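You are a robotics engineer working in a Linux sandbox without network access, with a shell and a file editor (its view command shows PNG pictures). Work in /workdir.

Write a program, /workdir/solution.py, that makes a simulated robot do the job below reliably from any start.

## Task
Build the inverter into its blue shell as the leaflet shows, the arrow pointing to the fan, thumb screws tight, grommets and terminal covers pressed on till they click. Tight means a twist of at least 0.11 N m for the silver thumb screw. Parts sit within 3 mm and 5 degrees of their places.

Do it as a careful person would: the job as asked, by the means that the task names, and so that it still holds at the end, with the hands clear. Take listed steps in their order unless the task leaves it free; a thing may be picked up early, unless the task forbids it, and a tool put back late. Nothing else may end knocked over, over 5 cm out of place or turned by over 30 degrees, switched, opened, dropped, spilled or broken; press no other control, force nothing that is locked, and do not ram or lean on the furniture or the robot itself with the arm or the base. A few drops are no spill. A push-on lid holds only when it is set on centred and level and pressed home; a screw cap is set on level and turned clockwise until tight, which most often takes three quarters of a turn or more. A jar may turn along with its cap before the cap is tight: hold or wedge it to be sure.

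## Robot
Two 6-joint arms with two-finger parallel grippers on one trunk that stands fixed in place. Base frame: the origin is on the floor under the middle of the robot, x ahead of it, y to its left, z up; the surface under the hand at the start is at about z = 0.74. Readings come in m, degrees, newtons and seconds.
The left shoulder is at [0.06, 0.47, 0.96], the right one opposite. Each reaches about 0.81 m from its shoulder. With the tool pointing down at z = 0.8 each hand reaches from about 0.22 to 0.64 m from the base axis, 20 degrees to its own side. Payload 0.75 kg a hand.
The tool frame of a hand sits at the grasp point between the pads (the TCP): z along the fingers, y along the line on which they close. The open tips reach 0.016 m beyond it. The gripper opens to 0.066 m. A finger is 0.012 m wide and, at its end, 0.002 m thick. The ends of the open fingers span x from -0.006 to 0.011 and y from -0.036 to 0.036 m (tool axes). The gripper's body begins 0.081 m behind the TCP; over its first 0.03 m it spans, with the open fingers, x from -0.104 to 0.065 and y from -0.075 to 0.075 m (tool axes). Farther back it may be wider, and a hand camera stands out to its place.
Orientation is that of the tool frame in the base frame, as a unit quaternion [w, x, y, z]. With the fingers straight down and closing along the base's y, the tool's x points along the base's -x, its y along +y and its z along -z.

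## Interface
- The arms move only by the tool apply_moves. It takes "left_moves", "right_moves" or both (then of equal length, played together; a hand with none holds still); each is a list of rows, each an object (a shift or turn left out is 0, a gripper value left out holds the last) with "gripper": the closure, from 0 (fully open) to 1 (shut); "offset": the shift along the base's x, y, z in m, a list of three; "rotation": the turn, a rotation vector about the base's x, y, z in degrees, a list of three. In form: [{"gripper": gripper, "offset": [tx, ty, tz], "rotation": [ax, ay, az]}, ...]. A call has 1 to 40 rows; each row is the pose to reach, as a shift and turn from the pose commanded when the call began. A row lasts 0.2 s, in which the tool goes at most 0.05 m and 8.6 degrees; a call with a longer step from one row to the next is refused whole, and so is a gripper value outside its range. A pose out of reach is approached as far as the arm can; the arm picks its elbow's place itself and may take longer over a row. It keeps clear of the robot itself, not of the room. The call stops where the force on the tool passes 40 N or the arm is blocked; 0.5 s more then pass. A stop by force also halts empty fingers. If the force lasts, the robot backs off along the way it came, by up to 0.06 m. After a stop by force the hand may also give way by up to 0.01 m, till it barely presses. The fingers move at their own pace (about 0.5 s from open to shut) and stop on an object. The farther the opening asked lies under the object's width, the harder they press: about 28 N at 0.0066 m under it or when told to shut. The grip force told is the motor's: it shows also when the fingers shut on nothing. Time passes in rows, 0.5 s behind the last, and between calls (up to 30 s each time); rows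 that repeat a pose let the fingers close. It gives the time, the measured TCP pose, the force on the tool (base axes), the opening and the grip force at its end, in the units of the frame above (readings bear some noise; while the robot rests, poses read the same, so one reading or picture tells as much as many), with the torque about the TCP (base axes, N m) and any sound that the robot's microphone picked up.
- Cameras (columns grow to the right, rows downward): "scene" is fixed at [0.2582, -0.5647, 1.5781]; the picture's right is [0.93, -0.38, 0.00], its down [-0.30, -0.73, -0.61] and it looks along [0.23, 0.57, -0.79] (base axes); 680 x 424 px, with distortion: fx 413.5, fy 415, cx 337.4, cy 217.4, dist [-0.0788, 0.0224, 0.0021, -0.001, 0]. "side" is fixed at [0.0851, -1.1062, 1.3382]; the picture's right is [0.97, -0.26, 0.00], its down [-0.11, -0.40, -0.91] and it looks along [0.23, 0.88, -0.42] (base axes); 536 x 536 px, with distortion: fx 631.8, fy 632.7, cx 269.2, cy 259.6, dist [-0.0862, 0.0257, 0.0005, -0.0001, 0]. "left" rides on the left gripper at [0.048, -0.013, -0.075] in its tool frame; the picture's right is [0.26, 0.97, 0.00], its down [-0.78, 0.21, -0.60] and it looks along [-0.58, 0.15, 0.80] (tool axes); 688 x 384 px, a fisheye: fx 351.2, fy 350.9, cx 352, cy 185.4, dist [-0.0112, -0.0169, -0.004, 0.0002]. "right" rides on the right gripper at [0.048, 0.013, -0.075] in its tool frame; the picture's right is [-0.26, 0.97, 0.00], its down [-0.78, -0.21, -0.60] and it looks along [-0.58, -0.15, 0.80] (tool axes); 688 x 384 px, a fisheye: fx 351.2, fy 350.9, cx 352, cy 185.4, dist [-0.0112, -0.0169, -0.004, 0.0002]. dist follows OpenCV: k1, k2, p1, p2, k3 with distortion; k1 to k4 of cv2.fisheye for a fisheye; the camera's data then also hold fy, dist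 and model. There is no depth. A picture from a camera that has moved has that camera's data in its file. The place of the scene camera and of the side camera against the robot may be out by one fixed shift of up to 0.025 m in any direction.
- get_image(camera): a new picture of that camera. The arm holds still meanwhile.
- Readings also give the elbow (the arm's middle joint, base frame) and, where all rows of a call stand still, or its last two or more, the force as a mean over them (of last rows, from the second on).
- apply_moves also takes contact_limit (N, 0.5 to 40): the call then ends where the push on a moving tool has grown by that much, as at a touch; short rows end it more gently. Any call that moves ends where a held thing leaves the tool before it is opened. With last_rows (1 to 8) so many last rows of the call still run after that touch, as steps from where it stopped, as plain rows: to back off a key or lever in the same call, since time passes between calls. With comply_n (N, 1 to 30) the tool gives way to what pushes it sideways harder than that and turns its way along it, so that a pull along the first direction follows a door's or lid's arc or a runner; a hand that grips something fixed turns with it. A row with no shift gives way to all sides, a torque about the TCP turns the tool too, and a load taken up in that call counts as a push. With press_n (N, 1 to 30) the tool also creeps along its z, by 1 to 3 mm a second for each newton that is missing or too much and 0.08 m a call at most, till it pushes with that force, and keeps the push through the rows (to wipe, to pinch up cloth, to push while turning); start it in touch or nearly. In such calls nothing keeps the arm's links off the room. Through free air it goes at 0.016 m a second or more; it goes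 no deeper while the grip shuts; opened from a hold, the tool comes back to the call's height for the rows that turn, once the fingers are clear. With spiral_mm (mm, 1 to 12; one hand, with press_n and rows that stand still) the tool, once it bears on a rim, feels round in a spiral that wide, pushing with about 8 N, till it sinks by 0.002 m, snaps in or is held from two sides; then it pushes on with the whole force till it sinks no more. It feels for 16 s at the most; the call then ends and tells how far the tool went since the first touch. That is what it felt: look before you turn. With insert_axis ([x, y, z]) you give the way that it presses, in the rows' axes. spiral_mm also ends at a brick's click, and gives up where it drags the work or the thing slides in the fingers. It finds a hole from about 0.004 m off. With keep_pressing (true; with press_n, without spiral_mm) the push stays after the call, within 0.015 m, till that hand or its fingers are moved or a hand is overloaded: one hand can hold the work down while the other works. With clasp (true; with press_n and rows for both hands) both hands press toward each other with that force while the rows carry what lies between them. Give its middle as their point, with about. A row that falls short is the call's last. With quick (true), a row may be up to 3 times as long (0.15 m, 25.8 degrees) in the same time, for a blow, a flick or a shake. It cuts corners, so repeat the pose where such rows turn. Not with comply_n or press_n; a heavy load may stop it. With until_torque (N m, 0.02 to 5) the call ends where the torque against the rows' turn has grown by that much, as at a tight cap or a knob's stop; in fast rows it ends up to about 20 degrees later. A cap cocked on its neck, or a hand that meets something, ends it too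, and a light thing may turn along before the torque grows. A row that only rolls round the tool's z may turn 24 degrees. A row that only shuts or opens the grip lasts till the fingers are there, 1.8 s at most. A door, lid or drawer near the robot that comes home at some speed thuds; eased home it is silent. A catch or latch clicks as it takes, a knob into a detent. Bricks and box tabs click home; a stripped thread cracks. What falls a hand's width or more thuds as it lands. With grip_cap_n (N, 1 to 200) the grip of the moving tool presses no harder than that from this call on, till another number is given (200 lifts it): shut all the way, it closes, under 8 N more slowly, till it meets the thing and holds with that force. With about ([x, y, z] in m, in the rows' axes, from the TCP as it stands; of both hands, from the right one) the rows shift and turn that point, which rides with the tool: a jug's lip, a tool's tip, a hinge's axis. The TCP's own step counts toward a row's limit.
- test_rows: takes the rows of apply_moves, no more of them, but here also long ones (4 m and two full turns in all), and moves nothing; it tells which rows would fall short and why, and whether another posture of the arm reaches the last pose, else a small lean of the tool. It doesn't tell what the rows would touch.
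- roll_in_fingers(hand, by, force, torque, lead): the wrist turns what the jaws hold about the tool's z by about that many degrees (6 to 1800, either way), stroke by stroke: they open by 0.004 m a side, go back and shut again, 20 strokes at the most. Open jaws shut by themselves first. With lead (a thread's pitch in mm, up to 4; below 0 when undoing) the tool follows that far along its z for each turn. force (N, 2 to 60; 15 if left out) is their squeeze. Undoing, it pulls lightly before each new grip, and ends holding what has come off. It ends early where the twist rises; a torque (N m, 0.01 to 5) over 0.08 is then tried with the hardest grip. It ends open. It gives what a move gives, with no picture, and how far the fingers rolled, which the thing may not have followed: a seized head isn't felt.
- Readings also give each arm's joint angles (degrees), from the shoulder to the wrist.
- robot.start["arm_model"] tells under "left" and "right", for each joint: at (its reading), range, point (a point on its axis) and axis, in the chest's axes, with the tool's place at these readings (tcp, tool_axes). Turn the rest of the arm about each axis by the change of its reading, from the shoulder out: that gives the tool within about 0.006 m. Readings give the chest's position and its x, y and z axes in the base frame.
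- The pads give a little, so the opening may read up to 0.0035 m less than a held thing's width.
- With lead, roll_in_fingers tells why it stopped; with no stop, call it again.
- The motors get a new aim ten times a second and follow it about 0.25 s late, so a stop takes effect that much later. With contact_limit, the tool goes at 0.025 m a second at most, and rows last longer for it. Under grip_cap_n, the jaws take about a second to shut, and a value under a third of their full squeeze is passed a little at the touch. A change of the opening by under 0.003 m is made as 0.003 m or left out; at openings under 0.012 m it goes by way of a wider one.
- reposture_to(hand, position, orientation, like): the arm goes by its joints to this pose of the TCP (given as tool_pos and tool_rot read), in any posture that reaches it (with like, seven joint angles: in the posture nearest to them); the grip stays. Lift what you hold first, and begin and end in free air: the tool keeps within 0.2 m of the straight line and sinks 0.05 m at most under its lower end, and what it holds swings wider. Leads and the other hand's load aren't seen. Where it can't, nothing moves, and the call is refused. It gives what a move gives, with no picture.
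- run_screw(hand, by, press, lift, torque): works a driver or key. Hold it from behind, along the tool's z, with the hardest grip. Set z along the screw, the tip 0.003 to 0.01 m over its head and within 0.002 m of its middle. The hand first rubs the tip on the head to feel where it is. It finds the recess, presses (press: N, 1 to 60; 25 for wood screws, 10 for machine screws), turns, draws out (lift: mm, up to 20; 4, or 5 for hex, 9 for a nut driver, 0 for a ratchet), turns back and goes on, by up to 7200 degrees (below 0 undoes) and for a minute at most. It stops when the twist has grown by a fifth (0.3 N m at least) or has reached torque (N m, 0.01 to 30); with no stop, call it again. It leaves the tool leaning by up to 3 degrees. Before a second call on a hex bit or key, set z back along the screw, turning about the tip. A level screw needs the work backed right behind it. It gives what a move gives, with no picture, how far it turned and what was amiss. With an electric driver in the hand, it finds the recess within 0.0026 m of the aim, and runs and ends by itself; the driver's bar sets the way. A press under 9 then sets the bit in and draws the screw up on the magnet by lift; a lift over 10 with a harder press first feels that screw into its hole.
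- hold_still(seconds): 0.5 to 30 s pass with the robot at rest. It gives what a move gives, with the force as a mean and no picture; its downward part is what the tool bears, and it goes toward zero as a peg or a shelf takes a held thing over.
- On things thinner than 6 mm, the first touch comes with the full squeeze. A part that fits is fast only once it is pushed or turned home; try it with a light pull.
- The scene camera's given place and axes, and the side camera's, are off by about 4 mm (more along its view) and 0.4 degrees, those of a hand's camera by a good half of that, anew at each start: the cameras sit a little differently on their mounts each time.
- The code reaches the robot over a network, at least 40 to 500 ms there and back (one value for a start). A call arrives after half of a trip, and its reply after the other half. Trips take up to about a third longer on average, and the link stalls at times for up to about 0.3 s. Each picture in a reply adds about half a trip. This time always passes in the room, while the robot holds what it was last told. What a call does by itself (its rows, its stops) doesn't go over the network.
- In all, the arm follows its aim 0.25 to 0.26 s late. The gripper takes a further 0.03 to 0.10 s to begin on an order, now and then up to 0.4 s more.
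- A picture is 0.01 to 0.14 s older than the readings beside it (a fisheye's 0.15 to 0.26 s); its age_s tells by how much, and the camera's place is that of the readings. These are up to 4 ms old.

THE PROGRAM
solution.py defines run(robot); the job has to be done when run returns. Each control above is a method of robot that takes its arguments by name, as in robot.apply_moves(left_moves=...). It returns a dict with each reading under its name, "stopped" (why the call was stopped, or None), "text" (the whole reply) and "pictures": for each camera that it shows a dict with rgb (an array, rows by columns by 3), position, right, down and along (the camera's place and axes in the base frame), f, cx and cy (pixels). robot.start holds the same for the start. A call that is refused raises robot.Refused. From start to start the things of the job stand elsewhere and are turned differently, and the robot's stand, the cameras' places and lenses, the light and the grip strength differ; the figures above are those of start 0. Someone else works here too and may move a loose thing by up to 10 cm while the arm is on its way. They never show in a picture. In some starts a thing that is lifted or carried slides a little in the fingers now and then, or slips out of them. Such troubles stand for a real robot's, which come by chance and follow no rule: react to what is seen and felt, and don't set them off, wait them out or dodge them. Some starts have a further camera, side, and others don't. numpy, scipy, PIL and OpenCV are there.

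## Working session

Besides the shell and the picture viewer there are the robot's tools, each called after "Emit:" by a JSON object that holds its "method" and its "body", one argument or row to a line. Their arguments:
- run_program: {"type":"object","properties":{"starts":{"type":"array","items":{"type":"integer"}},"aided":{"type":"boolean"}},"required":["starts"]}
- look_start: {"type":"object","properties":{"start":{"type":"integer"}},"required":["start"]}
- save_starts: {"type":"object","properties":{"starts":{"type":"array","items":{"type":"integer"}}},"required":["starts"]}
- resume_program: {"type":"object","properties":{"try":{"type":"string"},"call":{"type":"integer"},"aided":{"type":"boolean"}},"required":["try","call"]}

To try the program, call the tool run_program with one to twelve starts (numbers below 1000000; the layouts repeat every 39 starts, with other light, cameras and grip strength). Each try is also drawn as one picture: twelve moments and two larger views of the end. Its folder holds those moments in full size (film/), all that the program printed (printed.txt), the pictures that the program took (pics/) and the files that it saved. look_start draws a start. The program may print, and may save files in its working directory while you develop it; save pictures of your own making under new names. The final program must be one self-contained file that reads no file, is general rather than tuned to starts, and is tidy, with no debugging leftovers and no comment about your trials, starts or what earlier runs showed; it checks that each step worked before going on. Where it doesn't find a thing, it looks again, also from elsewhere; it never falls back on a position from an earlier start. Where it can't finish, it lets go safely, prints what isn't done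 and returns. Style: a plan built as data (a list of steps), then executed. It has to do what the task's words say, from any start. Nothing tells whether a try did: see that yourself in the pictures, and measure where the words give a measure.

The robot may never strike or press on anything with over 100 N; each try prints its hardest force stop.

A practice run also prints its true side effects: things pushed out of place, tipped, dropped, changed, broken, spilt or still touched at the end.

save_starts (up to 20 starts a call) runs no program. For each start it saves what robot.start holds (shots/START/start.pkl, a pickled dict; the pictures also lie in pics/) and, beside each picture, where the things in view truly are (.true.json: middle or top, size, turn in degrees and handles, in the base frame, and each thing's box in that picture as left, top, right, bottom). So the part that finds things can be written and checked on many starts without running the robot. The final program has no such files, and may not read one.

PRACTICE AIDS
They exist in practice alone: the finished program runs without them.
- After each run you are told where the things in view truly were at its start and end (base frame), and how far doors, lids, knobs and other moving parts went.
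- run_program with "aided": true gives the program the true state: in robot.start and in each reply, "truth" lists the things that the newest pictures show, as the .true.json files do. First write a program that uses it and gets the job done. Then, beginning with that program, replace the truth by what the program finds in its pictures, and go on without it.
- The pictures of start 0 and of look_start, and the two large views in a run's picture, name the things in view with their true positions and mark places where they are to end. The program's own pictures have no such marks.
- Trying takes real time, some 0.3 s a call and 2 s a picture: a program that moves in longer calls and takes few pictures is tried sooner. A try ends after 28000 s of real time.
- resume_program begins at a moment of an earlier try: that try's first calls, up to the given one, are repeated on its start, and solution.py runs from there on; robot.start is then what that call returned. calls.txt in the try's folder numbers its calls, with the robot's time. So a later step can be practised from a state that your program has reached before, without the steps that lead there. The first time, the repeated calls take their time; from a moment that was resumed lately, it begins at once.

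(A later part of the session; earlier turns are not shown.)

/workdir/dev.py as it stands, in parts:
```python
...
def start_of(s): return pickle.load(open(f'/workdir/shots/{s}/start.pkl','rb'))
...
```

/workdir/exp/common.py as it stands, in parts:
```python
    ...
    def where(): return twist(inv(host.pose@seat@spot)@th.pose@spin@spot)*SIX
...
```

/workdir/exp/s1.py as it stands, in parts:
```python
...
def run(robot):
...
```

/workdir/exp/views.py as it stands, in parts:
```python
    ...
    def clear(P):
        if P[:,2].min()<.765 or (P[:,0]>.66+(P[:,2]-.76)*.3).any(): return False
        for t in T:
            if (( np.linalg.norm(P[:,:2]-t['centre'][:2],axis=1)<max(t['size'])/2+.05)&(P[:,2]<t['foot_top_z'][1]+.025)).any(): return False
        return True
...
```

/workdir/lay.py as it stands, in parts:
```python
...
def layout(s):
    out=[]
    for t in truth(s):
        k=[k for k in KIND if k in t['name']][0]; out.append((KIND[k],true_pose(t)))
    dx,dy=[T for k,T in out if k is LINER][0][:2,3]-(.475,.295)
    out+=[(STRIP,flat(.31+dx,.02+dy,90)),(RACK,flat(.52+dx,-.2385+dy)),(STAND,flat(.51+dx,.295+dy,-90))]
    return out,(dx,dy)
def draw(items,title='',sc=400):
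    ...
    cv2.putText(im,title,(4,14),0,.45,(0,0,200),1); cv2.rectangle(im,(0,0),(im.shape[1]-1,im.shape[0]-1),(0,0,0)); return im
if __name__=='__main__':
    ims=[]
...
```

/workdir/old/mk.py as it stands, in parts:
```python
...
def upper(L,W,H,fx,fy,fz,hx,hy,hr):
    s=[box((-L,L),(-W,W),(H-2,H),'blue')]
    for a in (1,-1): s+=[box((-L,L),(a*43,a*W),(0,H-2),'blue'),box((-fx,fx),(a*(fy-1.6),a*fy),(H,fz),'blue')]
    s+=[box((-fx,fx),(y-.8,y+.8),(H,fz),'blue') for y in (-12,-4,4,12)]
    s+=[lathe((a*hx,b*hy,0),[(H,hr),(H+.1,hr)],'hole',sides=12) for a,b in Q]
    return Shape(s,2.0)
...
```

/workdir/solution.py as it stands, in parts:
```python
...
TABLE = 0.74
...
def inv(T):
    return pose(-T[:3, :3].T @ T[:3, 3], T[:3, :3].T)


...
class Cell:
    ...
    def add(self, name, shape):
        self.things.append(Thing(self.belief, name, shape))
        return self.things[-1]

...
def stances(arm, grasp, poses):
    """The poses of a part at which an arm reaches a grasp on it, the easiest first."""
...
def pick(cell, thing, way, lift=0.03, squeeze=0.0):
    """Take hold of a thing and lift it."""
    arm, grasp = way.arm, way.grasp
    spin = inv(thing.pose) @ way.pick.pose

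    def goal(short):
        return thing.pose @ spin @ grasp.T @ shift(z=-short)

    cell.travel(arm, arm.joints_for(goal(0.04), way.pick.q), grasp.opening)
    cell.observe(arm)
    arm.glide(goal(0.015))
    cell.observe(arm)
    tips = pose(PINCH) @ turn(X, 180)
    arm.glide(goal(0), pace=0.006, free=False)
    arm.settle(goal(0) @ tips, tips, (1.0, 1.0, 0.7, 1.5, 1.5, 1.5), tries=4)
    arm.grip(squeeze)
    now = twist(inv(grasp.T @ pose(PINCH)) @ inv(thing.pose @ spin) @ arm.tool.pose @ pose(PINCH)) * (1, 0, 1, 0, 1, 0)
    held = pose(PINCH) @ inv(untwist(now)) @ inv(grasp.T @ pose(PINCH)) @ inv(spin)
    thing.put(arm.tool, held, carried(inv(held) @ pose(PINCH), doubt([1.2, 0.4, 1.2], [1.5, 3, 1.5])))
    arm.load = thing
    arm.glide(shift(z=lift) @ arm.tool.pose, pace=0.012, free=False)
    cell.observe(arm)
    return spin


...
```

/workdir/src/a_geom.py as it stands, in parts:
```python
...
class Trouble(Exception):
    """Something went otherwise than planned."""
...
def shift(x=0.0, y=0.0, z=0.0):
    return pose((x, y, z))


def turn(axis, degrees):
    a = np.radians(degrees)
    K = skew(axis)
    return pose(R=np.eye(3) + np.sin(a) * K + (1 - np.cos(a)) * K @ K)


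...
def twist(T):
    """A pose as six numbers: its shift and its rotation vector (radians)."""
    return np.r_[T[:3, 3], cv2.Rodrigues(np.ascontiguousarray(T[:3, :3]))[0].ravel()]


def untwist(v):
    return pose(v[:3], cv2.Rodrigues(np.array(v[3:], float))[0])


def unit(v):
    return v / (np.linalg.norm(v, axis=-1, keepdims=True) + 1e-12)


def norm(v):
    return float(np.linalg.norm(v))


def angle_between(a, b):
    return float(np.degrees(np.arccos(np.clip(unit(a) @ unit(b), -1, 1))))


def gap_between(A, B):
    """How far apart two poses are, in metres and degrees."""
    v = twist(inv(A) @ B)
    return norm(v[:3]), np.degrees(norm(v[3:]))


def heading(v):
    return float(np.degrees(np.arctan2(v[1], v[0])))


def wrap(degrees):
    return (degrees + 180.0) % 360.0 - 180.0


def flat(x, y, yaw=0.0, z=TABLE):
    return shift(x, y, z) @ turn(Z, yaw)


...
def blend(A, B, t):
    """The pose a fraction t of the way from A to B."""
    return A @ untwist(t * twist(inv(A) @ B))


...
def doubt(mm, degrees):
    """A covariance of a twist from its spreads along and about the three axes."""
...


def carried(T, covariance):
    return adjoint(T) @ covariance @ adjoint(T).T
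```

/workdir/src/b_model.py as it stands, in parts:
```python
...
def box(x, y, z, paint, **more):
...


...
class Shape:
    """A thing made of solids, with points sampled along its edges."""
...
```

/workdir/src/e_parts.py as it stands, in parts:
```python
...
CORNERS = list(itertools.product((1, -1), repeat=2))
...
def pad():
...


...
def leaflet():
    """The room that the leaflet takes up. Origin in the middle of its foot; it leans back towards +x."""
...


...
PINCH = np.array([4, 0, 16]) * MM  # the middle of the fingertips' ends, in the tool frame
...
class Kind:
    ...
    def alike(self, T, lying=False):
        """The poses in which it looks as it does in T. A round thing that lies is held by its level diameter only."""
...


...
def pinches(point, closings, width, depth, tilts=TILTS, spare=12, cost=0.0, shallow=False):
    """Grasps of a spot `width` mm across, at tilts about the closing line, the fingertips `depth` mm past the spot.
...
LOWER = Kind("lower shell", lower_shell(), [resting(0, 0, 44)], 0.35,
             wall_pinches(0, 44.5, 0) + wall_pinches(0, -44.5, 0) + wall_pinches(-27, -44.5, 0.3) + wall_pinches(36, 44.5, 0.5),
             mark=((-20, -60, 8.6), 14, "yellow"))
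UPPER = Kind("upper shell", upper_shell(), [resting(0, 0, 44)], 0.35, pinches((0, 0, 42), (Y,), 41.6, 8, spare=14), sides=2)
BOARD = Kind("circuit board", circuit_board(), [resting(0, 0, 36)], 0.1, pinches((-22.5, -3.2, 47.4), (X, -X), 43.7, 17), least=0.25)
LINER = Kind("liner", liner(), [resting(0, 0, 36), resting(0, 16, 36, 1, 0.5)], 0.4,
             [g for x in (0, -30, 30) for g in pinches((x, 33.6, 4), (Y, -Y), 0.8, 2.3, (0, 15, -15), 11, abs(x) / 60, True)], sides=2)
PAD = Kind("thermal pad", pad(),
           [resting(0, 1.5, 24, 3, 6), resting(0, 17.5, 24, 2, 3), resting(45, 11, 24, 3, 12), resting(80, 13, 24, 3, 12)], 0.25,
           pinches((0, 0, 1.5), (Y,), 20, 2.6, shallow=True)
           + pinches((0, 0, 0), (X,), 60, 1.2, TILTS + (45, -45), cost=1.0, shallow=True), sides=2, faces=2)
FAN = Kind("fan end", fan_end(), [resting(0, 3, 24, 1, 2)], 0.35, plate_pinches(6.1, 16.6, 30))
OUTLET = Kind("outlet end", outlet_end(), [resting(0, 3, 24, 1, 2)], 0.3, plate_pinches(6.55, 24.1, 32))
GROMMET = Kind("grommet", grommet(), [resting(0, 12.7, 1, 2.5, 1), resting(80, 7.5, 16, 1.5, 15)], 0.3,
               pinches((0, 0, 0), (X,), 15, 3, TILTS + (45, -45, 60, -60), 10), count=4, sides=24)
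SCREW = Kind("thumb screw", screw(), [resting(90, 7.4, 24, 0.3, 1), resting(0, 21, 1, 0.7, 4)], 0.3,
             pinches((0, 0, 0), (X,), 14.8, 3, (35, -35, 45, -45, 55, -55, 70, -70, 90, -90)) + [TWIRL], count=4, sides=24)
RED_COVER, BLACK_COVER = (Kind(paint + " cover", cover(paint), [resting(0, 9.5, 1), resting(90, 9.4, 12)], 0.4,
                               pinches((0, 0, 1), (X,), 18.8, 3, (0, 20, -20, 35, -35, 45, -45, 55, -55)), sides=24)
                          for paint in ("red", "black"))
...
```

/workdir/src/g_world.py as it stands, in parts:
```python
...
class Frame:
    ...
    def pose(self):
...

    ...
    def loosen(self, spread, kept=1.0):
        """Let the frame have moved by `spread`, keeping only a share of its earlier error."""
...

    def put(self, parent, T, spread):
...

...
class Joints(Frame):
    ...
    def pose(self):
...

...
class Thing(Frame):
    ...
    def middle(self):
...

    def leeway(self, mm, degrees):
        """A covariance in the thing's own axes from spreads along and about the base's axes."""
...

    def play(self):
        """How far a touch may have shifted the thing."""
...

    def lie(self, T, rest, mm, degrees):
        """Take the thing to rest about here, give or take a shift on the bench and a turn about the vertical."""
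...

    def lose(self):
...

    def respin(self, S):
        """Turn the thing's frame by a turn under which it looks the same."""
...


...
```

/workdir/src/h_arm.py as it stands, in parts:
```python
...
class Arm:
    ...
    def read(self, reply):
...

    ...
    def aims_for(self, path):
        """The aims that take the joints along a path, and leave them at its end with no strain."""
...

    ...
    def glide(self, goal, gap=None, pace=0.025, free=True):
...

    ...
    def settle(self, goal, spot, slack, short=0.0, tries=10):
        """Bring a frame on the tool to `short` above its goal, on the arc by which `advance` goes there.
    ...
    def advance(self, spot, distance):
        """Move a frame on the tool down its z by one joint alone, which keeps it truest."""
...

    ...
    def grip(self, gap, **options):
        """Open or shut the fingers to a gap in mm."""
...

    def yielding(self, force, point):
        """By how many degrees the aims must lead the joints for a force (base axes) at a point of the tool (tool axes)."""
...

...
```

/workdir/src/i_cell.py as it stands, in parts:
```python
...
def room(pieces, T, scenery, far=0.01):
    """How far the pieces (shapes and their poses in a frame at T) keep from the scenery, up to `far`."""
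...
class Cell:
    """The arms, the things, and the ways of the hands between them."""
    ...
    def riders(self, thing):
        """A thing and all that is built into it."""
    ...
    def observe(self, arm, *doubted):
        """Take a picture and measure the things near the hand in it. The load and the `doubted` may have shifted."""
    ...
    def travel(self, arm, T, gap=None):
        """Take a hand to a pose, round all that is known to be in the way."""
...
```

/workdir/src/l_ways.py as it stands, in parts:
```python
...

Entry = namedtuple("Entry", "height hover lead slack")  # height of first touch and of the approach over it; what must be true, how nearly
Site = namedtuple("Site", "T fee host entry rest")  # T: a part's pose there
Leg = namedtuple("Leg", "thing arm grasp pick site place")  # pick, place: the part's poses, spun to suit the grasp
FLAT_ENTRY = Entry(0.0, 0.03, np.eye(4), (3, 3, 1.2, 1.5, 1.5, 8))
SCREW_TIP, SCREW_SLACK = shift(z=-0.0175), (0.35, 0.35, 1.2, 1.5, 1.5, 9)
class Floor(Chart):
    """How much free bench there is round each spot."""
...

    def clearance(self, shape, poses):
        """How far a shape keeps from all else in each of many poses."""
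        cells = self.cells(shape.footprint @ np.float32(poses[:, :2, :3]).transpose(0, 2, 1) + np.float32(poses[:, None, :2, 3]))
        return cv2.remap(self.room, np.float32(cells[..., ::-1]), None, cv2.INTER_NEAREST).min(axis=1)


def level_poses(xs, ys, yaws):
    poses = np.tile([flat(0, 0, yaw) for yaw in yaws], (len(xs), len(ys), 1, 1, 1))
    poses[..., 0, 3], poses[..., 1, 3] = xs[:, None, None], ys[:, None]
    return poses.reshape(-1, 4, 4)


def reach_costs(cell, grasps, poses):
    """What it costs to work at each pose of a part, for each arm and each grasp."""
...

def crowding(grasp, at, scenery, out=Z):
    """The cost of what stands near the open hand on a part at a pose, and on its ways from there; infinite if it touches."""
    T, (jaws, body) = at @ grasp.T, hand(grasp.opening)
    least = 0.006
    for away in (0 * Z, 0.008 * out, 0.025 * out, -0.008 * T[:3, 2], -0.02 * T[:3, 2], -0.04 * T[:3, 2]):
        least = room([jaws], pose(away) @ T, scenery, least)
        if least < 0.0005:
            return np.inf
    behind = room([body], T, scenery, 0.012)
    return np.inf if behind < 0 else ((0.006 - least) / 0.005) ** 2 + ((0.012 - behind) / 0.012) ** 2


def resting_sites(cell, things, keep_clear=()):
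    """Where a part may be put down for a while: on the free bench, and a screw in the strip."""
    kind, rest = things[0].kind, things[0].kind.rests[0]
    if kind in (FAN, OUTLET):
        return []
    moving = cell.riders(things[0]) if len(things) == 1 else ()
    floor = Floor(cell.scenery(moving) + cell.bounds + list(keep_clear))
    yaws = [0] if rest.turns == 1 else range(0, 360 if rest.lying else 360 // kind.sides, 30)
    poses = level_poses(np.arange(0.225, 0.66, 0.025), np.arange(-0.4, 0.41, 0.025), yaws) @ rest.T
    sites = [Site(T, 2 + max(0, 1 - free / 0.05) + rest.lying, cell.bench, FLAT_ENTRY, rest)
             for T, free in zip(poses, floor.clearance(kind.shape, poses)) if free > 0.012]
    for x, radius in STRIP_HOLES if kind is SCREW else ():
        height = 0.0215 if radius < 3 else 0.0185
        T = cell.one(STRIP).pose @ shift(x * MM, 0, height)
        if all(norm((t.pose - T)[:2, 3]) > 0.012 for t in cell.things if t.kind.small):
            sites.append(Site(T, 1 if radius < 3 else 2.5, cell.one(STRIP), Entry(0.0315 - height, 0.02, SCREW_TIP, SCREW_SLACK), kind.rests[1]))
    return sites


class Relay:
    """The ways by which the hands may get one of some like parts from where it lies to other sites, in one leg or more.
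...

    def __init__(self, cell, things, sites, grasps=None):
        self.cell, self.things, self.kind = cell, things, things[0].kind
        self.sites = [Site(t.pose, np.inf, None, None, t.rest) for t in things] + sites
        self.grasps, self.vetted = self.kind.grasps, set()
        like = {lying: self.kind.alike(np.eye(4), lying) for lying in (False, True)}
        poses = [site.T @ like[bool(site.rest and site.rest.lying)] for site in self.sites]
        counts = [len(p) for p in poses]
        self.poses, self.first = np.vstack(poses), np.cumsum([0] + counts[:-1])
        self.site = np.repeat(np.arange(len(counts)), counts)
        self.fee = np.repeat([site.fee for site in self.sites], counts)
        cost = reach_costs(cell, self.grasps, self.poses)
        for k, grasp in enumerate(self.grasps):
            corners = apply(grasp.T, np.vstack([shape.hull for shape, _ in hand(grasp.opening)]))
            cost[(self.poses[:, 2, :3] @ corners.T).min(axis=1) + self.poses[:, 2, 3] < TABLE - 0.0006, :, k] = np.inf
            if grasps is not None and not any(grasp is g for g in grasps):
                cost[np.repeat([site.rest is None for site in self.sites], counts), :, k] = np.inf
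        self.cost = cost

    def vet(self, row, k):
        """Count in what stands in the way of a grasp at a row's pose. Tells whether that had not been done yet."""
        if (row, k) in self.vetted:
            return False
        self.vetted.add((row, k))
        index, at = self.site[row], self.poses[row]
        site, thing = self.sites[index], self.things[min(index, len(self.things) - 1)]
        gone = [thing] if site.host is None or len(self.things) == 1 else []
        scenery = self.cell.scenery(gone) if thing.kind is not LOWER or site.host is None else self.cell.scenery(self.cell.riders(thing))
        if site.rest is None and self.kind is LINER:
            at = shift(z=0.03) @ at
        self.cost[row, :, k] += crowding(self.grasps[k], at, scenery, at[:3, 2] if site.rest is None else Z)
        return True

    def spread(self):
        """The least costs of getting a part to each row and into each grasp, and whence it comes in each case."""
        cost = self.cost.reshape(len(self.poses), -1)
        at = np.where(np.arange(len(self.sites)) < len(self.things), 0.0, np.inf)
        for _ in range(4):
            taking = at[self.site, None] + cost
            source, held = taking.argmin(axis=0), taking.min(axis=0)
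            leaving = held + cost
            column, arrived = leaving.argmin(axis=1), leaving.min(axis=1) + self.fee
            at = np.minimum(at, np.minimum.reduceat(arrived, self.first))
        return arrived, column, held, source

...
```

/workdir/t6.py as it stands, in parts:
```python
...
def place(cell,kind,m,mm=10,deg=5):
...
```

```bash
cd /workdir && python - <<'EOF'
s=open('src/l_ways.py').read()
s=s.replace('''Entry = namedtuple("Entry", "height hover lead slack")  # height of first touch and of the approach over it; what must be true, how nearly
''','''Entry = namedtuple("Entry", "heights hover lead slack")  # where a part may catch on its way in, and how true its `lead` must be there
''').replace('Entry(0.0, 0.03,','Entry((0.0,), 0.03,').replace('Entry(0.0315 - height, 0.02','Entry((0.0315 - height,), 0.02')
i=s.index('    def clearance(self'); j=s.index('def level_poses')
s=s[:i]+'''    def clearance(self, shape, poses):
        """How far a shape keeps from all else in each of many poses."""
        found = []
        for some in np.array_split(poses, 1 + len(poses) // 1000):
            cells = self.cells(shape.footprint @ some[:, :2, :3].transpose(0, 2, 1) + some[:, None, :2, 3]) + 0.5
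            found.append(self.room.ravel()[np.ravel_multi_index(cells.astype(int).T, self.room.shape, "clip")].min(axis=0))
        return np.concatenate(found)


'''+s[j:]
s=s.replace('def __init__(self, cell, things, sites, grasps=None):','def __init__(self, cell, things, sites, steepest=90):')
s=s.replace('''            if grasps is not None and not any(grasp is g for g in grasps):
''','''            if steepness(grasp) > steepest:
''')
s=s.replace('''        gone = [thing] if site.host is None or len(self.things) == 1 else []
        scenery = self.cell.scenery(gone) if thing.kind is not LOWER or site.host is None else self.cell.scenery(self.cell.riders(thing))
        if site.rest is None and self.kind is LINER:
''','''        scenery = self.cell.scenery(self.cell.riders(thing) if site.host is None or len(self.things) == 1 else ())
        if site.rest is None and self.kind is LINER:
''')
s=s.replace('''def crowding(''','''def steepness(grasp):
    return round(angle_between(grasp.T[:3, 2], -Z))


def crowding(''')
open('src/l_ways.py','w').write(s)
EOF
cat > src/m_stance.py <<'EOF'


# ---------------------------------------------------------------- choosing where the case stands

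Move = namedtuple("Move", "cost sweep leg")  # sweep: the poses that the case passes through
YAWS = np.arange(0, 360, 15)
UPPER_SEAT = shift(z=0.03)
FIN_GRASPS = [g._replace(T=UPPER_SEAT @ g.T) for x in (0, -45, 45) for g in pinches((x, 0, 42), (Y, -Y), 41.6, 8, spare=14)]


def levelled(T):
    return flat(T[0, 3], T[1, 3], heading(T[:3, 0]))


def free_seats(cell, step):
    return [seat for seat in step.seats if not any(t.seat is seat for t in cell.things)]


def loose(cell, kind):
    return [t for t in cell.all(kind) if t.seat is None]


def tightness(clearance):
    return np.where(clearance < 0.008, np.inf, np.maximum(0, 1 - clearance / 0.025))


def in_the_way(thing, poses):
    """Whether a small part lies too near the case in each of many poses."""
    x, y = np.abs(np.einsum("nij,ni->jn", poses[:, :2, :2], thing.middle[:2] - poses[:, :2, 3]))
    return (thing.parent is None) & ((x < 0.143) & (y < 0.07) | (x < 0.118) & (y < 0.095))


class Stances:
    """The poses in which the case has room on the bench, and what the steps of the job cost in each."""

    def __init__(self, cell):
        self.cell, self.tables = cell, {}
        xs, ys = np.arange(0.3, 0.66, 0.01), np.arange(-0.36, 0.37, 0.02)
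        poses = level_poses(xs, ys, YAWS)
        clearance = Floor([(t.shape, t.pose) for t in cell.things if not t.kind.grasps] + cell.bounds).clearance(LOWER.shape, poses)
        free = np.isfinite(tightness(clearance))
        index = np.where(free, np.cumsum(free) - 1, -1).reshape(len(xs), len(ys), len(YAWS))
        self.poses, self.tight, self.yaw = poses[free], tightness(clearance[free]), np.nonzero(index >= 0)[2]
        index = np.pad(index, ((1, 1), (1, 1), (0, 0)), constant_values=-1)
        pairs = np.hstack([(index.ravel(), np.roll(index, way, (0, 1, 2)).ravel()) for way in itertools.product((-1, 0, 1), repeat=3) if any(way)])
        self.neighbours = pairs[:, (pairs >= 0).all(axis=0)]

    def seat_costs(self, step, seat, poses):
        """What filling a seat costs with the case in each of some poses, for each arm and grasp."""
        grasps = step.kind.grasps
        cost = np.full((len(poses), 2, len(grasps)), np.inf)
        for at in step.kind.alike(seat)[:step.kind.sides:1 + step.kind.small]:
            for k, grasp in enumerate(grasps):
                if steepness(grasp) <= step.steepest and (at @ grasp.T)[2, 2] < -0.35:
                    snug = crowding(grasp, at, [(LOWER.shape, np.eye(4))]) if step.kind is GROMMET else 0
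                    cost[..., k] = np.minimum(cost[..., k], snug + reach_costs(self.cell, [grasp], poses @ at)[..., 0])
        return cost + reach_costs(self.cell, FIN_GRASPS, poses).min(axis=2)[:, ::-1, None] / 2 if step.steadied else cost

    def prices(self, steps, stuck):
        """What the rest of the job costs if the case stays where it is for now, and if it is first moved to each stance.

        Also returns what is in the way at each stance. The steps are gone through backwards, allowing for later moves.
        """
        cell, now = self.cell, levelled(self.cell.one(LOWER).pose)
        yaw = np.r_[self.yaw, round(heading(now[:3, 0]) / 15) % len(YAWS)]
        turning = np.abs(wrap(YAWS[:, None] - YAWS))
        onward, hindrance, light = 0, self.tight, False
        for step in steps[::-1]:
            parts, seats = loose(cell, step.kind), free_seats(cell, step)
            for part in parts:
                if part.kind.small:
                    hindrance = hindrance + np.where(in_the_way(part, self.poses), np.inf if part in stuck else 1.5, 0)
                elif part.parent is None:
                    hindrance = hindrance + tightness(Floor([(part.shape, part.pose)]).clearance(LOWER.shape, self.poses))
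            held = Relay(cell, parts, resting_sites(cell, parts)).holds(vetted=step is steps[0])
            costs = []
            for seat in seats:
                if id(seat) not in self.tables:
                    self.tables[id(seat)] = self.seat_costs(step, seat, self.poses)
                costs.append((np.vstack([self.tables[id(seat)], self.seat_costs(step, seat, now[None])]) + held).min(axis=(1, 2)))
            light |= step.kind is BOARD
            for left, cost in enumerate(np.sort(np.minimum(costs, 50), axis=0)[::-1], 1):
                value = cost + onward
                arriving = value[:-1] + hindrance
                best = np.array([arriving[self.yaw == k].min(initial=np.inf) for k in range(len(YAWS))])
                moving = 1.5 + turning / 500 if light else 2 + turning / 60
                if step.kind is SCREW and left == len(step.seats):
                    moving = moving + 10  # the upper shell is not fast yet
                onward = np.minimum(value, (moving + best).min(axis=1)[yaw])
        return value[-1], arriving, hindrance

    def lift(self, prices):
        """The best way to carry the case to a stance."""
        cell, case = self.cell, self.cell.one(LOWER)
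        best = np.argsort(prices)[:400]
        sites = resting_sites(cell, [case])
        goals = [Site(T, 0, cell.bench, FLAT_ENTRY, LOWER.rests[0]) for T in self.poses[best]]
        cost, legs = Relay(cell, [case], sites + goals).way(np.r_[np.full(len(sites), np.inf), prices[best] + 1.2])
        return Move(cost, np.array([leg.place for leg in legs]), legs[0]) if legs else None

    def drag(self, prices, hindrance):
        """The best way to slide the case to a stance; its leg goes as far as one grasp and a straight line allow."""
        cell, case = self.cell, self.cell.one(LOWER)
        closed = not loose(cell, UPPER)
        scenery = cell.scenery([case, cell.one(UPPER)] if closed else [case])
        grasps = [g._replace(cost=g.cost + 2 * crowding(g, case.pose, scenery)) for g in (FIN_GRASPS if closed else LOWER.grasps)]
        poses = np.vstack([self.poses, levelled(case.pose)[None]])
        yaws = np.degrees(np.arctan2(poses[:, 1, 0], poses[:, 0, 0]))

        def length(a, b):
            return np.hypot(np.linalg.norm(poses[a, :2, 3] - poses[b, :2, 3], axis=-1) / 0.2, wrap(yaws[a] - yaws[b]) / 60)

        here = len(self.poses)
        near = np.flatnonzero(length(here, np.arange(here)) < 0.25)
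        a, b = np.hstack([self.neighbours, (np.full(len(near), here), near)])
        toll = length(a, b) * (1 + 0.3 * (reach_costs(cell, grasps, self.poses).min(axis=(1, 2)) + hindrance))[b]
        graph = coo_matrix((toll, (a, b)), (here + 1,) * 2).tocsr()
        far, before = dijkstra(graph, indices=here, return_predecessors=True, limit=100)
        path = [(far[:-1] + prices).argmin()]
        cost = 1.5 + far[path[0]] + prices[path[0]]
        while np.isfinite(cost) and before[path[-1]] != here:
            path.append(before[path[-1]])
        floor = Floor(cell.scenery([t for t in cell.things if t.kind.small or t in cell.riders(case)]) + cell.bounds)
        for node in path if np.isfinite(cost) else ():
            line = np.array([blend(poses[here], poses[node], t) for t in np.linspace(0, 1, 16)])
            clearance = floor.clearance(LOWER.shape, line)
            worst = reach_costs(cell, grasps, line).max(axis=0)
            arm, k = np.unravel_index(worst.argmin(), worst.shape)
            if worst.min() < (3 if node != path[-1] else 8) and clearance.min() >= min(0.007, clearance[0] - 0.002):
                site = Site(line[-1], 0, cell.bench, None, LOWER.rests[0])
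                return Move(cost, np.vstack([line[1:], poses[path]]), Leg(case, cell.arms[arm], grasps[k], line[0], site, line[-1]))
        return None

    def move(self, steps, stuck):
        """The move of the case that best serves the steps to come, or None if it had better stay."""
        stay, prices, hindrance = self.prices(steps, stuck)
        if stay < prices.min() + 1.2 or steps[0].kind is SCREW and len(loose(self.cell, SCREW)) == SCREW.count and stay < 50:
            return None
        move = self.lift(prices) if loose(self.cell, BOARD) else self.drag(prices, hindrance)
        return move if move and move.cost < stay else None
EOF
cat > src/n_skill.py <<'EOF'


# ---------------------------------------------------------------- picking up and putting down

TIPS = pose(PINCH) @ turn(X, 180)
SHORT = 0.0025  # how far above an entry a part is lined up
LINER_LEAN = shift(y=-0.034) @ turn(X, 6) @ shift(y=0.034)  # leaves room for a finger between the liner and the wall


def sight(cell, arm, thing):
    """Observe a thing that ought to be in view, and give it up for lost if it is not."""
    if thing not in cell.observe(arm, thing).fits and thing.seat is None:
        thing.lose()
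        raise Trouble("the %s is not where it was" % thing.name)


def close_in(cell, leg):
    """Bring the open fingers round a thing and shut them."""
    arm, thing, grasp = leg.arm, leg.thing, leg.grasp
    thing.respin(inv(thing.pose) @ leg.pick if thing.kind.sides > 1 else np.eye(4))

    def goal(short):
        return thing.pose @ grasp.T @ shift(z=-short)

    planned = goal(0)
    cell.travel(arm, goal(0.04), grasp.opening)
    for short, pace in ((0.015, 0.025), (0, 0.006)):
        sight(cell, arm, thing)
        if max(np.divide(gap_between(planned, goal(0)), (0.012, 14))) > 1:
            raise Trouble("the %s lies otherwise than it seemed" % thing.name)
        arm.glide(goal(short), pace=pace, free=short > 0)
    arm.settle(goal(0) @ TIPS, TIPS, (1.0, 1.0, 0.7, 1.5, 1.5, 1.5), tries=4)
    arm.grip(0)
    if not holds(arm, grasp):
        arm.grip(grasp.opening)
        arm.glide(arm.tool.pose @ shift(z=-0.04), free=False)
        thing.loosen(thing.play())
        raise Trouble("the fingers did not shut on the %s as they should" % thing.name)


def holds(arm, grasp):
    return min(grasp.width - 2, 0.85 * grasp.width - 1) < arm.gap < grasp.width + 1.2


def pick(cell, leg):
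    """Take hold of a thing and lift it."""
    arm, thing, pinch = leg.arm, leg.thing, leg.grasp.T @ pose(PINCH)
    close_in(cell, leg)
    slid = twist(inv(thing.pose @ pinch) @ arm.tool.pose @ pose(PINCH)) * (1, 0, 1, 0, 1, 0)
    held = pose(PINCH) @ inv(untwist(slid)) @ inv(pinch)
    thing.put(arm.tool, held, carried(inv(held) @ pose(PINCH), doubt([1.2, 0.4, 1.2], [1.5, 3, 1.5])))
    arm.load, arm.grasp = thing, leg.grasp
    arm.glide(shift(z=0.03) @ arm.tool.pose, pace=0.012, free=False)
    check_load(cell, arm)


def check_load(cell, arm, *doubted):
    """Observe, and make sure that the hand still holds its part."""
    thing = arm.load
    seen = thing in cell.observe(arm, *doubted).fits
    if not holds(arm, arm.grasp) or (not seen and arm.grasp.width < 2):
        arm.unload()
        thing.lose()
        raise Trouble("the %s has left the fingers" % thing.name)


class Berth:
    """A held part and the place that it is going to."""

    def __init__(self, cell, leg, lean=np.eye(4)):
        self.cell, self.arm, self.thing, self.site, self.lean = cell, leg.arm, leg.thing, leg.site, lean
        self.host, self.entry, self.place, self.opening = leg.site.host, leg.site.entry, leg.place, leg.grasp.opening

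    @property
    def lead(self):
        return self.thing.T @ self.entry.lead

    @property
    def off(self):
        """The part's twist from its place."""
        return twist(inv(self.host.pose @ self.place @ self.lean) @ self.thing.pose)

    def goal(self, height):
        """The tool's pose with the part that far out of its place."""
        return self.host.pose @ self.place @ shift(z=height) @ self.lean @ inv(self.thing.T)

    def look(self):
        check_load(self.cell, self.arm, self.cell.one(LOWER))

    def approach(self):
        self.cell.travel(self.arm, self.goal(self.entry.heights[0] + self.entry.hover))
        self.look()

    def enter(self, height):
        """Line the part up over a height at which it may catch, and take it a little way past."""
        arm = self.arm
        arm.glide(self.goal(height + 0.006), pace=0.012, free=height == self.entry.heights[0])
        for _ in range(1 + (self.site.entry is not FLAT_ENTRY)):
            self.look()
            arm.settle(self.goal(height) @ self.lead, self.lead, self.entry.slack, SHORT)
        arm.advance(self.lead, min(SHORT + 0.003, self.off[2] + 0.001))

    def sink(self, depth):
        """Ease the part down to a height. Tells whether it got there."""
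        for height in np.linspace(self.off[2], depth, 2 + int(abs(self.off[2] - depth) / 0.009))[1:]:
            self.arm.glide(self.goal(height), pace=0.003, free=False)
            if self.off[2] > max(height, 0) + 0.004:
                return False
        self.look()
        return self.off[2] < max(depth, 0) + 0.002

    def back_out(self):
        self.arm.glide(self.goal(self.entry.heights[0] + 0.012), pace=0.006, free=False)

    def insert(self, depth=-0.001):
        self.approach()
        for _ in range(5):
            for height in self.entry.heights:
                self.enter(height)
            if self.sink(depth):
                return
            self.back_out()
        raise Trouble("the %s does not go in" % self.thing.name)

    def let_go(self, opening=None):
        """Open the fingers, draw back and look at the part."""
        arm, thing, rest = self.arm, self.thing, self.site.rest
        arm.play([arm.lead(arm.q, 0)] * 2)
        arm.grip(opening or self.opening)
        arm.unload()
        if rest:
            thing.lie(self.host.pose @ self.place, rest, *((3, 5) if self.host is self.cell.bench else (1, 1)))
        else:
            thing.put(self.host, self.place @ untwist(self.off * (1, 1, 1, 0, 0, 1) * (self.lean[2, 2] == 1)), doubt(0, 0))
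            thing.loosen(thing.leeway(1, 1))
        arm.glide(arm.tool.pose @ shift(z=-0.035), pace=0.012, free=False)
        self.lean = np.eye(4)
        return thing in self.cell.observe(arm, thing).fits


def anchored(leg):
    """The leg with its place told in the frame of the site's host, so that it follows what is learnt of the host."""
    return leg._replace(place=inv(leg.site.host.pose) @ leg.place)


def shift_part(cell, leg):
    """Carry a part to a site where it rests."""
    leg = anchored(leg)
    pick(cell, leg)
    berth = Berth(cell, leg)
    berth.insert()
    berth.let_go()


def fetch(cell, step):
    """Get a part for a step into the hand that can build it in, by way of other sites if need be. Returns the last leg."""
    parts, host = loose(cell, step.kind), cell.one(step.host)
    for _ in range(5):
        sites = resting_sites(cell, parts)
        goals = [Site(host.pose @ inv(host.seat) @ seat, 0, host, step.entry, None) for seat in free_seats(cell, step)]
        _, legs = Relay(cell, parts, sites + goals, step.steepest).way(np.r_[np.full(len(sites), np.inf), np.zeros(len(goals))])
        if not legs:
            break
        if len(legs) == 1:
            leg = anchored(legs[0])
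            pick(cell, leg)
            return leg
        shift_part(cell, legs[0])
        parts = [legs[0].thing]
    raise Trouble("there is no way to bring the %s" % step.kind.name)


def set_aside(cell, thing, sweep):
    """Take a small part out of the way of the case, best to where both hands reach it. Tells whether there was a way."""
    sites = resting_sites(cell, [thing])
    kept = [(LOWER.shape, T) for T in sweep]
    relay = Relay(cell, [thing], sites)
    reach = np.minimum.reduceat(relay.cost.min(axis=2), relay.first)[1:]
    apart = Floor(kept).clearance(thing.shape, np.array([site.T for site in sites])) if sites else np.zeros(0)
    in_strip = np.array([site.host is not cell.bench for site in sites])
    _, legs = relay.way(np.where(in_strip, 0, np.where(apart < 0.02, np.inf, 3 + np.minimum(reach, 3).sum(axis=1) / 2 - np.minimum(apart, 0.08) / 0.04)))
    if legs:
        shift_part(cell, legs[0])
    return bool(legs)


def slide(cell, leg):
    """Drag the case along the bench."""
    arm, case = leg.arm, leg.thing
    close_in(cell, leg)
    try:
        for _ in range(3):
            hold = inv(case.pose) @ arm.tool.pose
            path, way = arm.line(leg.place @ hold, 0.012), (leg.place @ hold - arm.tool.pose)[:3, 3]
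            if path is None:
                break
            pull = arm.yielding(3.5 * unit(way), PINCH)
            arm.run([aim + pull for aim in arm.aims_for(path)[:-1]])
            arm.run([arm.lead(arm.q, 0)] * 2)
            case.lie(levelled(arm.tool.pose @ inv(hold)), case.rest, 3, 3)
            cell.observe(arm, case)
            if max(np.divide(gap_between(case.pose, leg.place), (0.005, 4))) < 1:
                break
    finally:
        arm.grip(leg.grasp.opening)
    case.loosen(case.leeway([1.5, 1.5, 0], [0, 0, 1]))
    arm.glide(arm.tool.pose @ shift(z=-0.05), pace=0.012, free=False)
    sight(cell, arm, case)


def stand_case(cell, stances, steps):
    """Move the case, as far as that helps, to where the hands reach what comes next."""
    stuck = []
    for _ in range(14):
        move = stances.move(steps, stuck)
        if move is None:
            return
        blocking = [t for t in cell.things if t.kind.small and in_the_way(t, move.sweep).any()]
        if blocking:
            stuck += [] if set_aside(cell, blocking[0], move.sweep) else blocking[:1]
        else:
            (shift_part if move.leg.site.entry else slide)(cell, move.leg)
EOF
cat > src/p_plan.py <<'EOF'


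# ---------------------------------------------------------------- the job

@dataclass(eq=False)
class Step:
    """Fill each of the `seats` (poses in the lower shell's frame) with a part of a kind.

    `host` is the part that it fits to; `steepest` limits the grasp's tilt; `steadied` asks for the other hand on the case.
    """
    text: str
    kind: Kind
    seats: list
    entry: Entry
    skill: callable
    host: Kind = LOWER
    steepest: int = 90
    steadied: bool = False


BOARD_SEAT = shift(z=0.0068)
FAN_SEAT, OUTLET_SEAT = shift(-0.113, 0, 0.003) @ turn(Z, -90), shift(0.113, 0, 0.003) @ turn(Z, 90)
END_ENTRY = Entry((0.0266,), 0.04, np.eye(4), (0.35, 0.7, 1.2, 1.5, 0.6, 0.8))
COVER_ENTRY = Entry((0.017,), 0.025, shift(z=-0.0095), (0.4, 0.4, 1.2, 1.5, 1.5, 9))
PLAN = [
    Step("press the grommets into the flanges", GROMMET, [shift(a * 0.07, b * 0.061, 0.0128) for a, b in CORNERS],
         Entry((0.0084,), 0.03, shift(z=-0.0127), (0.5, 0.5, 1.2, 2, 2, 9)), press_grommet, steepest=30),
    Step("lay the liner in the lower shell", LINER, [shift(z=0.003)],
         Entry((0.008,), 0.06, np.eye(4), (0.6, 0.8, 1.2, 1.5, 1, 0.8)), lay_liner),
    Step("set the circuit board on the liner", BOARD, [BOARD_SEAT],
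         Entry((0.023, 0.003), 0.045, np.eye(4), (0.5, 0.7, 1.2, 1, 0.6, 0.5)), set_in),
    Step("lay the thermal pad on the heat sink", PAD, [BOARD_SEAT @ shift(-0.022, 0.0298, 0.049)],
         Entry((0.0,), 0.03, np.eye(4), (0.7, 0.6, 1.2, 2, 1.5, 1.2)), set_in, host=BOARD),
    Step("slide the fan end in at the arrow's head", FAN, [FAN_SEAT], END_ENTRY, set_in),
    Step("slide the outlet end in", OUTLET, [OUTLET_SEAT], END_ENTRY, set_in),
    Step("put the upper shell on", UPPER, [UPPER_SEAT], Entry((0.029,), 0.03, np.eye(4), (0.6, 0.35, 1.2, 1, 0.5, 0.25)), close_case),
    Step("screw the thumb screws tight", SCREW, [UPPER_SEAT @ shift(a * 0.101, b * 0.0375, 0.0385) for a, b in CORNERS],
         Entry((0.01,), 0.025, SCREW_TIP, (0.35, 0.35, 1.2, 1, 1, 9)), drive_screw, steepest=0),
] + [
    Step("press the %s on" % kind.name, kind, [FAN_SEAT @ shift(x, -0.0185, 0.042) @ turn(X, 90)], COVER_ENTRY, press_cover,
         host=FAN, steadied=True) for kind, x in ((RED_COVER, 0.0271), (BLACK_COVER, -0.0271))
]
EOF
cat > src/o_fit.py <<'EOF'
press_grommet=lay_liner=set_in=close_case=drive_screw=press_cover=None
EOF
cat > dry.py <<'EOF'
from lay import *
import copy
rng=np.random.default_rng(0)
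def make(s):
    class R: start=start_of(s)
    cell=Cell(R); L,(dx,dy)=layout(s)
    for k,T in L:
        t=cell.add(k); rest=k.rests[0]
        if k is SCREW: T=T@turn(Z,90) if abs(T[2,0])>.5 else T
        if k is GROMMET and s==17 and T[2,3]<.752: T=flat(T[0,3],T[1,3],30)@k.rests[1].T; rest=k.rests[1]
        t.lie(T,rest,1,1)
    cell.bounds=[(Shape([box(*sd,(-1,0),'any') for sd in (((0,(.235+dx)*1e3),(-900,900)),((0,1000),(-900,(dy-.49)*1e3)),((0,1000),((dy+.53)*1e3,900)))],20.),shift(z=TABLE)),(leaflet(),flat(.70+dx,dy,0))]
    f=Floor(cell.scenery()+cell.bounds); r=np.random.default_rng(s)
    P=np.array([flat(.42+dx+.08*a,-.1+dy+.08*b)@RED_COVER.rests[0].T for a,b in r.normal(size=(200,2))]); T=P[np.flatnonzero(f.clearance(RED_COVER.shape,P)>.015)[0]]
    cell.add(RED_COVER).lie(T,RED_COVER.rests[0],1,1); cell.one(LOWER).seat=np.eye(4)
    return cell
LOG=[]; PICS=[]
def snap(cell,txt): PICS.append(draw([(t.shape,t.pose) for t in cell.things]+cell.bounds[1:],txt,280))
def eff(leg,T): return float(reach_costs(CELL,[leg.grasp],T[None])[0,CELL.arms.index(leg.arm),0])
def shift_part(cell,leg):
    LOG.append(f"[{leg.thing.name.split()[-1][:3]}{leg.arm.side[0].upper()}>{'strip' if leg.site.host is not cell.bench else '%.2f,%.2f'%tuple(leg.place[:2,3])}{'/%.0f'%heading(leg.place[:3,0]) if leg.thing.kind is LOWER else ''} {eff(leg,leg.pick):.1f},{eff(leg,leg.place):.1f}]")
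    leg.thing.lie(leg.place,leg.site.rest,1,1)
    if leg.thing.kind is LOWER: snap(cell,'lift')
def slide(cell,leg):
    LOG.append(f"<drag{leg.arm.side[0].upper()} {leg.place[0,3]:.2f},{leg.place[1,3]:.2f}/{heading(leg.place[:3,0]):.0f} {eff(leg,leg.pick):.1f},{eff(leg,leg.place):.1f}>"); leg.thing.lie(leg.place,leg.site.rest,1,1); snap(cell,'drag')
def pick(cell,leg): pass
def dry(s):
    global CELL
    t0=time.time(); CELL=cell=make(s); LOG.clear(); PICS.clear(); snap(cell,str(s)); st=Stances(cell); steps=list(PLAN); worst=0
    try:
        while steps:
            step=steps[0]
            stand_case(cell,st,steps); leg=fetch(cell,step); T=leg.site.host.pose@leg.place
            a,b=eff(leg,leg.pick),eff(leg,T); worst=max(worst,a,b)
            LOG.append(f"{step.kind.name[:3] if not step.kind is SCREW else 'scr'}{leg.arm.side[0].upper()}{steepness(leg.grasp) or ''}"+(f":{a:.1f},{b:.1f}" if max(a,b)>1 else ''))
            th=leg.thing; th.put(leg.site.host,leg.place,doubt(1,1)); th.rest=None
            th.seat=min(free_seats(cell,step),key=lambda S:norm((cell.one(LOWER).pose@S-T)[:3,3]))
            if not free_seats(cell,step): steps.pop(0)
    except Trouble as e: LOG.append('TROUBLE '+str(e)); snap(cell,str(e))
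    print(s,f'N={len(st.poses)} {time.time()-t0:.0f}s worst={worst:.1f}',' '.join(LOG),flush=True)
    snap(cell,'end'); cv2.imwrite(f'v/dry{s}.png',np.hstack(PICS))
if __name__=='__main__':
    for s in sys.argv[1:]: dry(int(s))
EOF
timeout 550 python dry.py 9 0
```

```text
(no output)
```

```bash
cd /workdir && cat > prof.py <<'EOF'
import cProfile,pstats,signal,sys
from dry import *
import dry as D
def h(*a): raise KeyboardInterrupt
signal.signal(signal.SIGALRM,h); signal.alarm(int(sys.argv[2]))
p=cProfile.Profile(); p.enable()
try: D.dry(int(sys.argv[1]))
except KeyboardInterrupt: print(D.LOG)
p.disable(); pstats.Stats(p).sort_stats('cumtime').print_stats(22)
EOF
python prof.py 9 60 2>&1 | cut -c1-150 | tail -34
```

```text
[]
         14353555 function calls (14352199 primitive calls) in 59.999 seconds

   Ordered by: cumulative time
   List reduced from 460 to 22 due to restriction <22>

   ncalls  tottime  percall  cumtime  percall filename:lineno(function)
        1    0.000    0.000   60.000   60.000 /workdir/dry.py:27(dry)
        1    0.000    0.000   59.722   59.722 /workdir/src/n_skill.py:211(stand_case)
        1    0.000    0.000   59.722   59.722 /workdir/src/m_stance.py:134(move)
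        1    0.000    0.000   55.231   55.231 /workdir/src/m_stance.py:92(lift)
        1    3.572    3.572   55.152   55.152 /workdir/src/l_ways.py:136(way)
   750276   47.978    0.000   47.978    0.000 {method 'insert' of 'list' objects}
        1    0.007    0.007    4.491    4.491 /workdir/src/m_stance.py:59(prices)
      995    0.022    0.000    2.236    0.002 /workdir/src/l_ways.py:50(crowding)
     3194    0.103    0.000    2.199    0.001 /workdir/src/i_cell.py:15(room)
    55134    0.508    0.000    2.081    0.000 /workdir/src/b_model.py:103(separation)
       10    0.005    0.000    1.962    0.196 /workdir/src/l_ways.py:130(holds)
      515    0.005    0.000    1.941    0.004 /workdir/src/l_ways.py:105(vet)
       32    0.070    0.002    1.909    0.060 /workdir/src/m_stance.py:48(seat_costs)
      927    0.088    0.000    1.666    0.002 /workdir/src/l_ways.py:38(reach_costs)
     1854    0.129    0.000    1.562    0.001 /workdir/src/i_cell.py:28(effort)
     1854    0.143    0.000    1.391    0.001 /workdir/src/h_arm.py:49(joints_for_all)
     1854    1.066    0.001    1.228    0.001 /workdir/src/f_arm.py:36(inverse)
   134095    0.490    0.000    0.510    0.000 /workdir/src/a_geom.py:51(apply)
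```

```bash
cd /workdir && python - <<'EOF'
s=open('src/l_ways.py').read()
s=s.replace('''leaving.min(axis=1) + self.fee
            at = np.minimum(at, np.minimum.reduceat(arrived, self.first))''','''leaving.min(axis=1)
            at = np.minimum(at, np.minimum.reduceat(arrived, self.first) + self.fees)''')
s=s.replace('''        self.fee = np.repeat([site.fee for site in self.sites], counts)
''','''        self.fees = np.array([site.fee for site in self.sites])
''')
s=s.replace("# T: a part's pose there","# T: a part's pose there; fee: the cost of a stop there on the way")
open('src/l_ways.py','w').write(s)
s=open('src/m_stance.py').read()
s=s.replace('Site(T, 0, cell.bench, FLAT_ENTRY','Site(T, np.inf, cell.bench, FLAT_ENTRY')
open('src/m_stance.py','w').write(s)
s=open('src/n_skill.py').read()
s=s.replace('@ seat, 0, host, step.entry','@ seat, np.inf, host, step.entry')
s=s.replace('''relay.way(np.where(in_strip, 0, np.where(apart < 0.02, np.inf, 3 + np''','''relay.way(relay.fees[1:] + np.where(in_strip, 0, np.where(apart < 0.02, np.inf, 3 + np''')
open('src/n_skill.py','w').write(s)
EOF
python prof.py 9 120 2>&1 | cut -c1-400 | tail -30|cut -c1-600; timeout 300 python dry.py 0 10
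```

```text
    try: D.dry(int(sys.argv[1]))
         ~~~~~^^^^^^^^^^^^^^^^^^
  File "/workdir/dry.py", line 33, in dry
    stand_case(cell,st,steps); leg=fetch(cell,step); T=leg.site.host.pose@leg.place
    ~~~~~~~~~~^^^^^^^^^^^^^^^
  File "/workdir/src/n_skill.py", line 222, in stand_case
    (shift_part if move.leg.site.entry else slide)(cell, move.leg)
    ~~~~~~~~~~~~~~~~~~~~~~~~~~~~~~~~~~~~~~~~~~~~~~^^^^^^^^^^^^^^^^
  File "/workdir/src/n_skill.py", line 149, in shift_part
    pick(cell, leg)
    ~~~~^^^^^^^^^^^
  File "/workdir/src/n_skill.py", line 48, in pick
    close_in(cell, leg)
    ~~~~~~~~^^^^^^^^^^^
  File "/workdir/src/n_skill.py", line 26, in close_in
    cell.travel(arm, goal(0.04), grasp.opening)
    ~~~~~~~~~~~^^^^^^^^^^^^^^^^^^^^^^^^^^^^^^^^
  File "/workdir/src/i_cell.py", line 167, in travel
    self.park(self.other(arm))
    ~~~~~~~~~^^^^^^^^^^^^^^^^^
  File "/workdir/src/i_cell.py", line 179, in park
    self.go(arm, np.r_[PARKED[:5], arm.q[5] / 2])
    ~~~~~~~^^^^^^^^^^^^^^^^^^^^^^^^^^^^^^^^^^^^^^
  File "/workdir/src/i_cell.py", line 172, in go
    arm.swing_to(arm.q)
    ~~~~~~~~~~~~^^^^^^^
  File "/workdir/src/h_arm.py", line 177, in swing_to
    self.read(self.robot.reposture_to(hand=self.side, position=T[:3, 3].tolist(), orientation=[w, x, y, z],
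              ^^^^^^^^^^^^^^^^^^^^^^^
AttributeError: type object 'R' has no attribute 'reposture_to'Traceback (most recent call last):
  File "/workdir/dry.py", line 43, in <module>
    for s in sys.argv[1:]: dry(int(s))
                           ~~~^^^^^^^^
  File "/workdir/dry.py", line 33, in dry
    stand_case(cell,st,steps); leg=fetch(cell,step); T=leg.site.host.pose@leg.place
    ~~~~~~~~~~^^^^^^^^^^^^^^^
  File "/workdir/src/n_skill.py", line 222, in stand_case
    (shift_part if move.leg.site.entry else slide)(cell, move.leg)
    ~~~~~~~~~~~~~~~~~~~~~~~~~~~~~~~~~~~~~~~~~~~~~~^^^^^^^^^^^^^^^^
  File "/workdir/src/n_skill.py", line 149, in shift_part
    pick(cell, leg)
    ~~~~^^^^^^^^^^^
  File "/workdir/src/n_skill.py", line 48, in pick
    close_in(cell, leg)
    ~~~~~~~~^^^^^^^^^^^
  File "/workdir/src/n_skill.py", line 26, in close_in
    cell.travel(arm, goal(0.04), grasp.opening)
    ~~~~~~~~~~~^^^^^^^^^^^^^^^^^^^^^^^^^^^^^^^^
  File "/workdir/src/i_cell.py", line 167, in travel
    self.park(self.other(arm))
    ~~~~~~~~~^^^^^^^^^^^^^^^^^
  File "/workdir/src/i_cell.py", line 179, in park
    self.go(arm, np.r_[PARKED[:5], arm.q[5] / 2])
    ~~~~~~~^^^^^^^^^^^^^^^^^^^^^^^^^^^^^^^^^^^^^^
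  File "/workdir/src/i_cell.py", line 172, in go
    arm.swing_to(arm.q)
    ~~~~~~~~~~~~^^^^^^^
  File "/workdir/src/h_arm.py", line 177, in swing_to
    self.read(self.robot.reposture_to(hand=self.side, position=T[:3, 3].tolist(), orientation=[w, x, y, z],
              ^^^^^^^^^^^^^^^^^^^^^^^
AttributeError: type object 'R' has no attribute 'reposture_to'
```

```bash
cd /workdir && sed -i 's/^def dry(s):/import dev; dev.shift_part,dev.slide,dev.pick=shift_part,slide,pick\ndef dry(s):/' dry.py && (timeout 300 python dry.py 0 10 > v/d2.txt 2>&1 &) ; python prof.py 9 120 2>&1 | cut -c1-700 | head -24|cut -c1-600; sleep 30; cat v/d2.txt
```

```text
9 N=3181 21s worst=0.2 [sheR>0.39,0.00/105 0.1,0.1] groL groR [groR>0.50,-0.15 0.1,0.1] groR [groL>0.40,0.40 0.3,0.3] groL linL cirL15 theL15 fanR20 TROUBLE there is no way to bring the outlet end
         6868489 function calls (6862533 primitive calls) in 20.863 seconds

   Ordered by: cumulative time
   List reduced from 473 to 22 due to restriction <22>

   ncalls  tottime  percall  cumtime  percall filename:lineno(function)
        1    0.001    0.001   20.877   20.877 /workdir/dry.py:28(dry)
        9    0.000    0.000   13.789    1.532 /workdir/src/n_skill.py:211(stand_case)
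       10    0.000    0.000   13.786    1.379 /workdir/src/m_stance.py:134(move)
       10    0.070    0.007   13.702    1.370 /workdir/src/m_stance.py:59(prices)
     4399    0.078    0.000    8.301    0.002 /workdir/src/l_ways.py:50(crowding)
    11923    0.398    0.000    8.160    0.001 /workdir/src/i_cell.py:15(room)
     4067    0.034    0.000    7.728    0.002 /workdir/src/l_ways.py:105(vet)
   224444    1.761    0.000    7.693    0.000 /workdir/src/b_model.py:103(separation)
        9    0.006    0.001    6.813    0.757 /workdir/src/n_skill.py:155(fetch)
       12    0.038    0.003    6.283    0.524 /workdir/src/l_ways.py:136(way)
       85    0.010    0.000    5.532    0.065 /workdir/src/l_ways.py:130(holds)
     3357    0.271    0.000    4.562    0.001 /workdir/src/l_ways.py:38(reach_costs)
     6714    0.359    0.000    4.240    0.001 /workdir/src/i_cell.py:28(effort)
   183214    4.120    0.000    4.120    0.000 {method 'reduce' of 'numpy.ufunc' objects}
     1155    0.750    0.001    4.031    0.003 /workdir/src/l_ways.py:118(spread)
     6714    0.404    0.000    3.754    0.001 /workdir/src/h_arm.py:49(joints_for_all)
     6714    2.834    0.000    3.289    0.000 /workdir/src/f_arm.py:36(inverse)
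0 N=3111 34s worst=1.0 [sheL>0.43,0.04/75 0.1,0.1] groL groL groR groL linL cirL15 theL fanR [covR>0.28,-0.12 0.0,0.0] <dragL 0.45,-0.02/105 0.7,0.7> <dragR 0.45,-0.04/105 0.7,0.7> outR20 uppR [scrR>strip 0.6,1.1] scrR [scrR>strip 0.9,1.1] scrR [scrR>strip 1.7,1.1] scrL [scrR>0.62,-0.40 0.0,0.0] [scrR>strip 0.6,1.1] scrL redR35:0.4,1.0 blaR45
```

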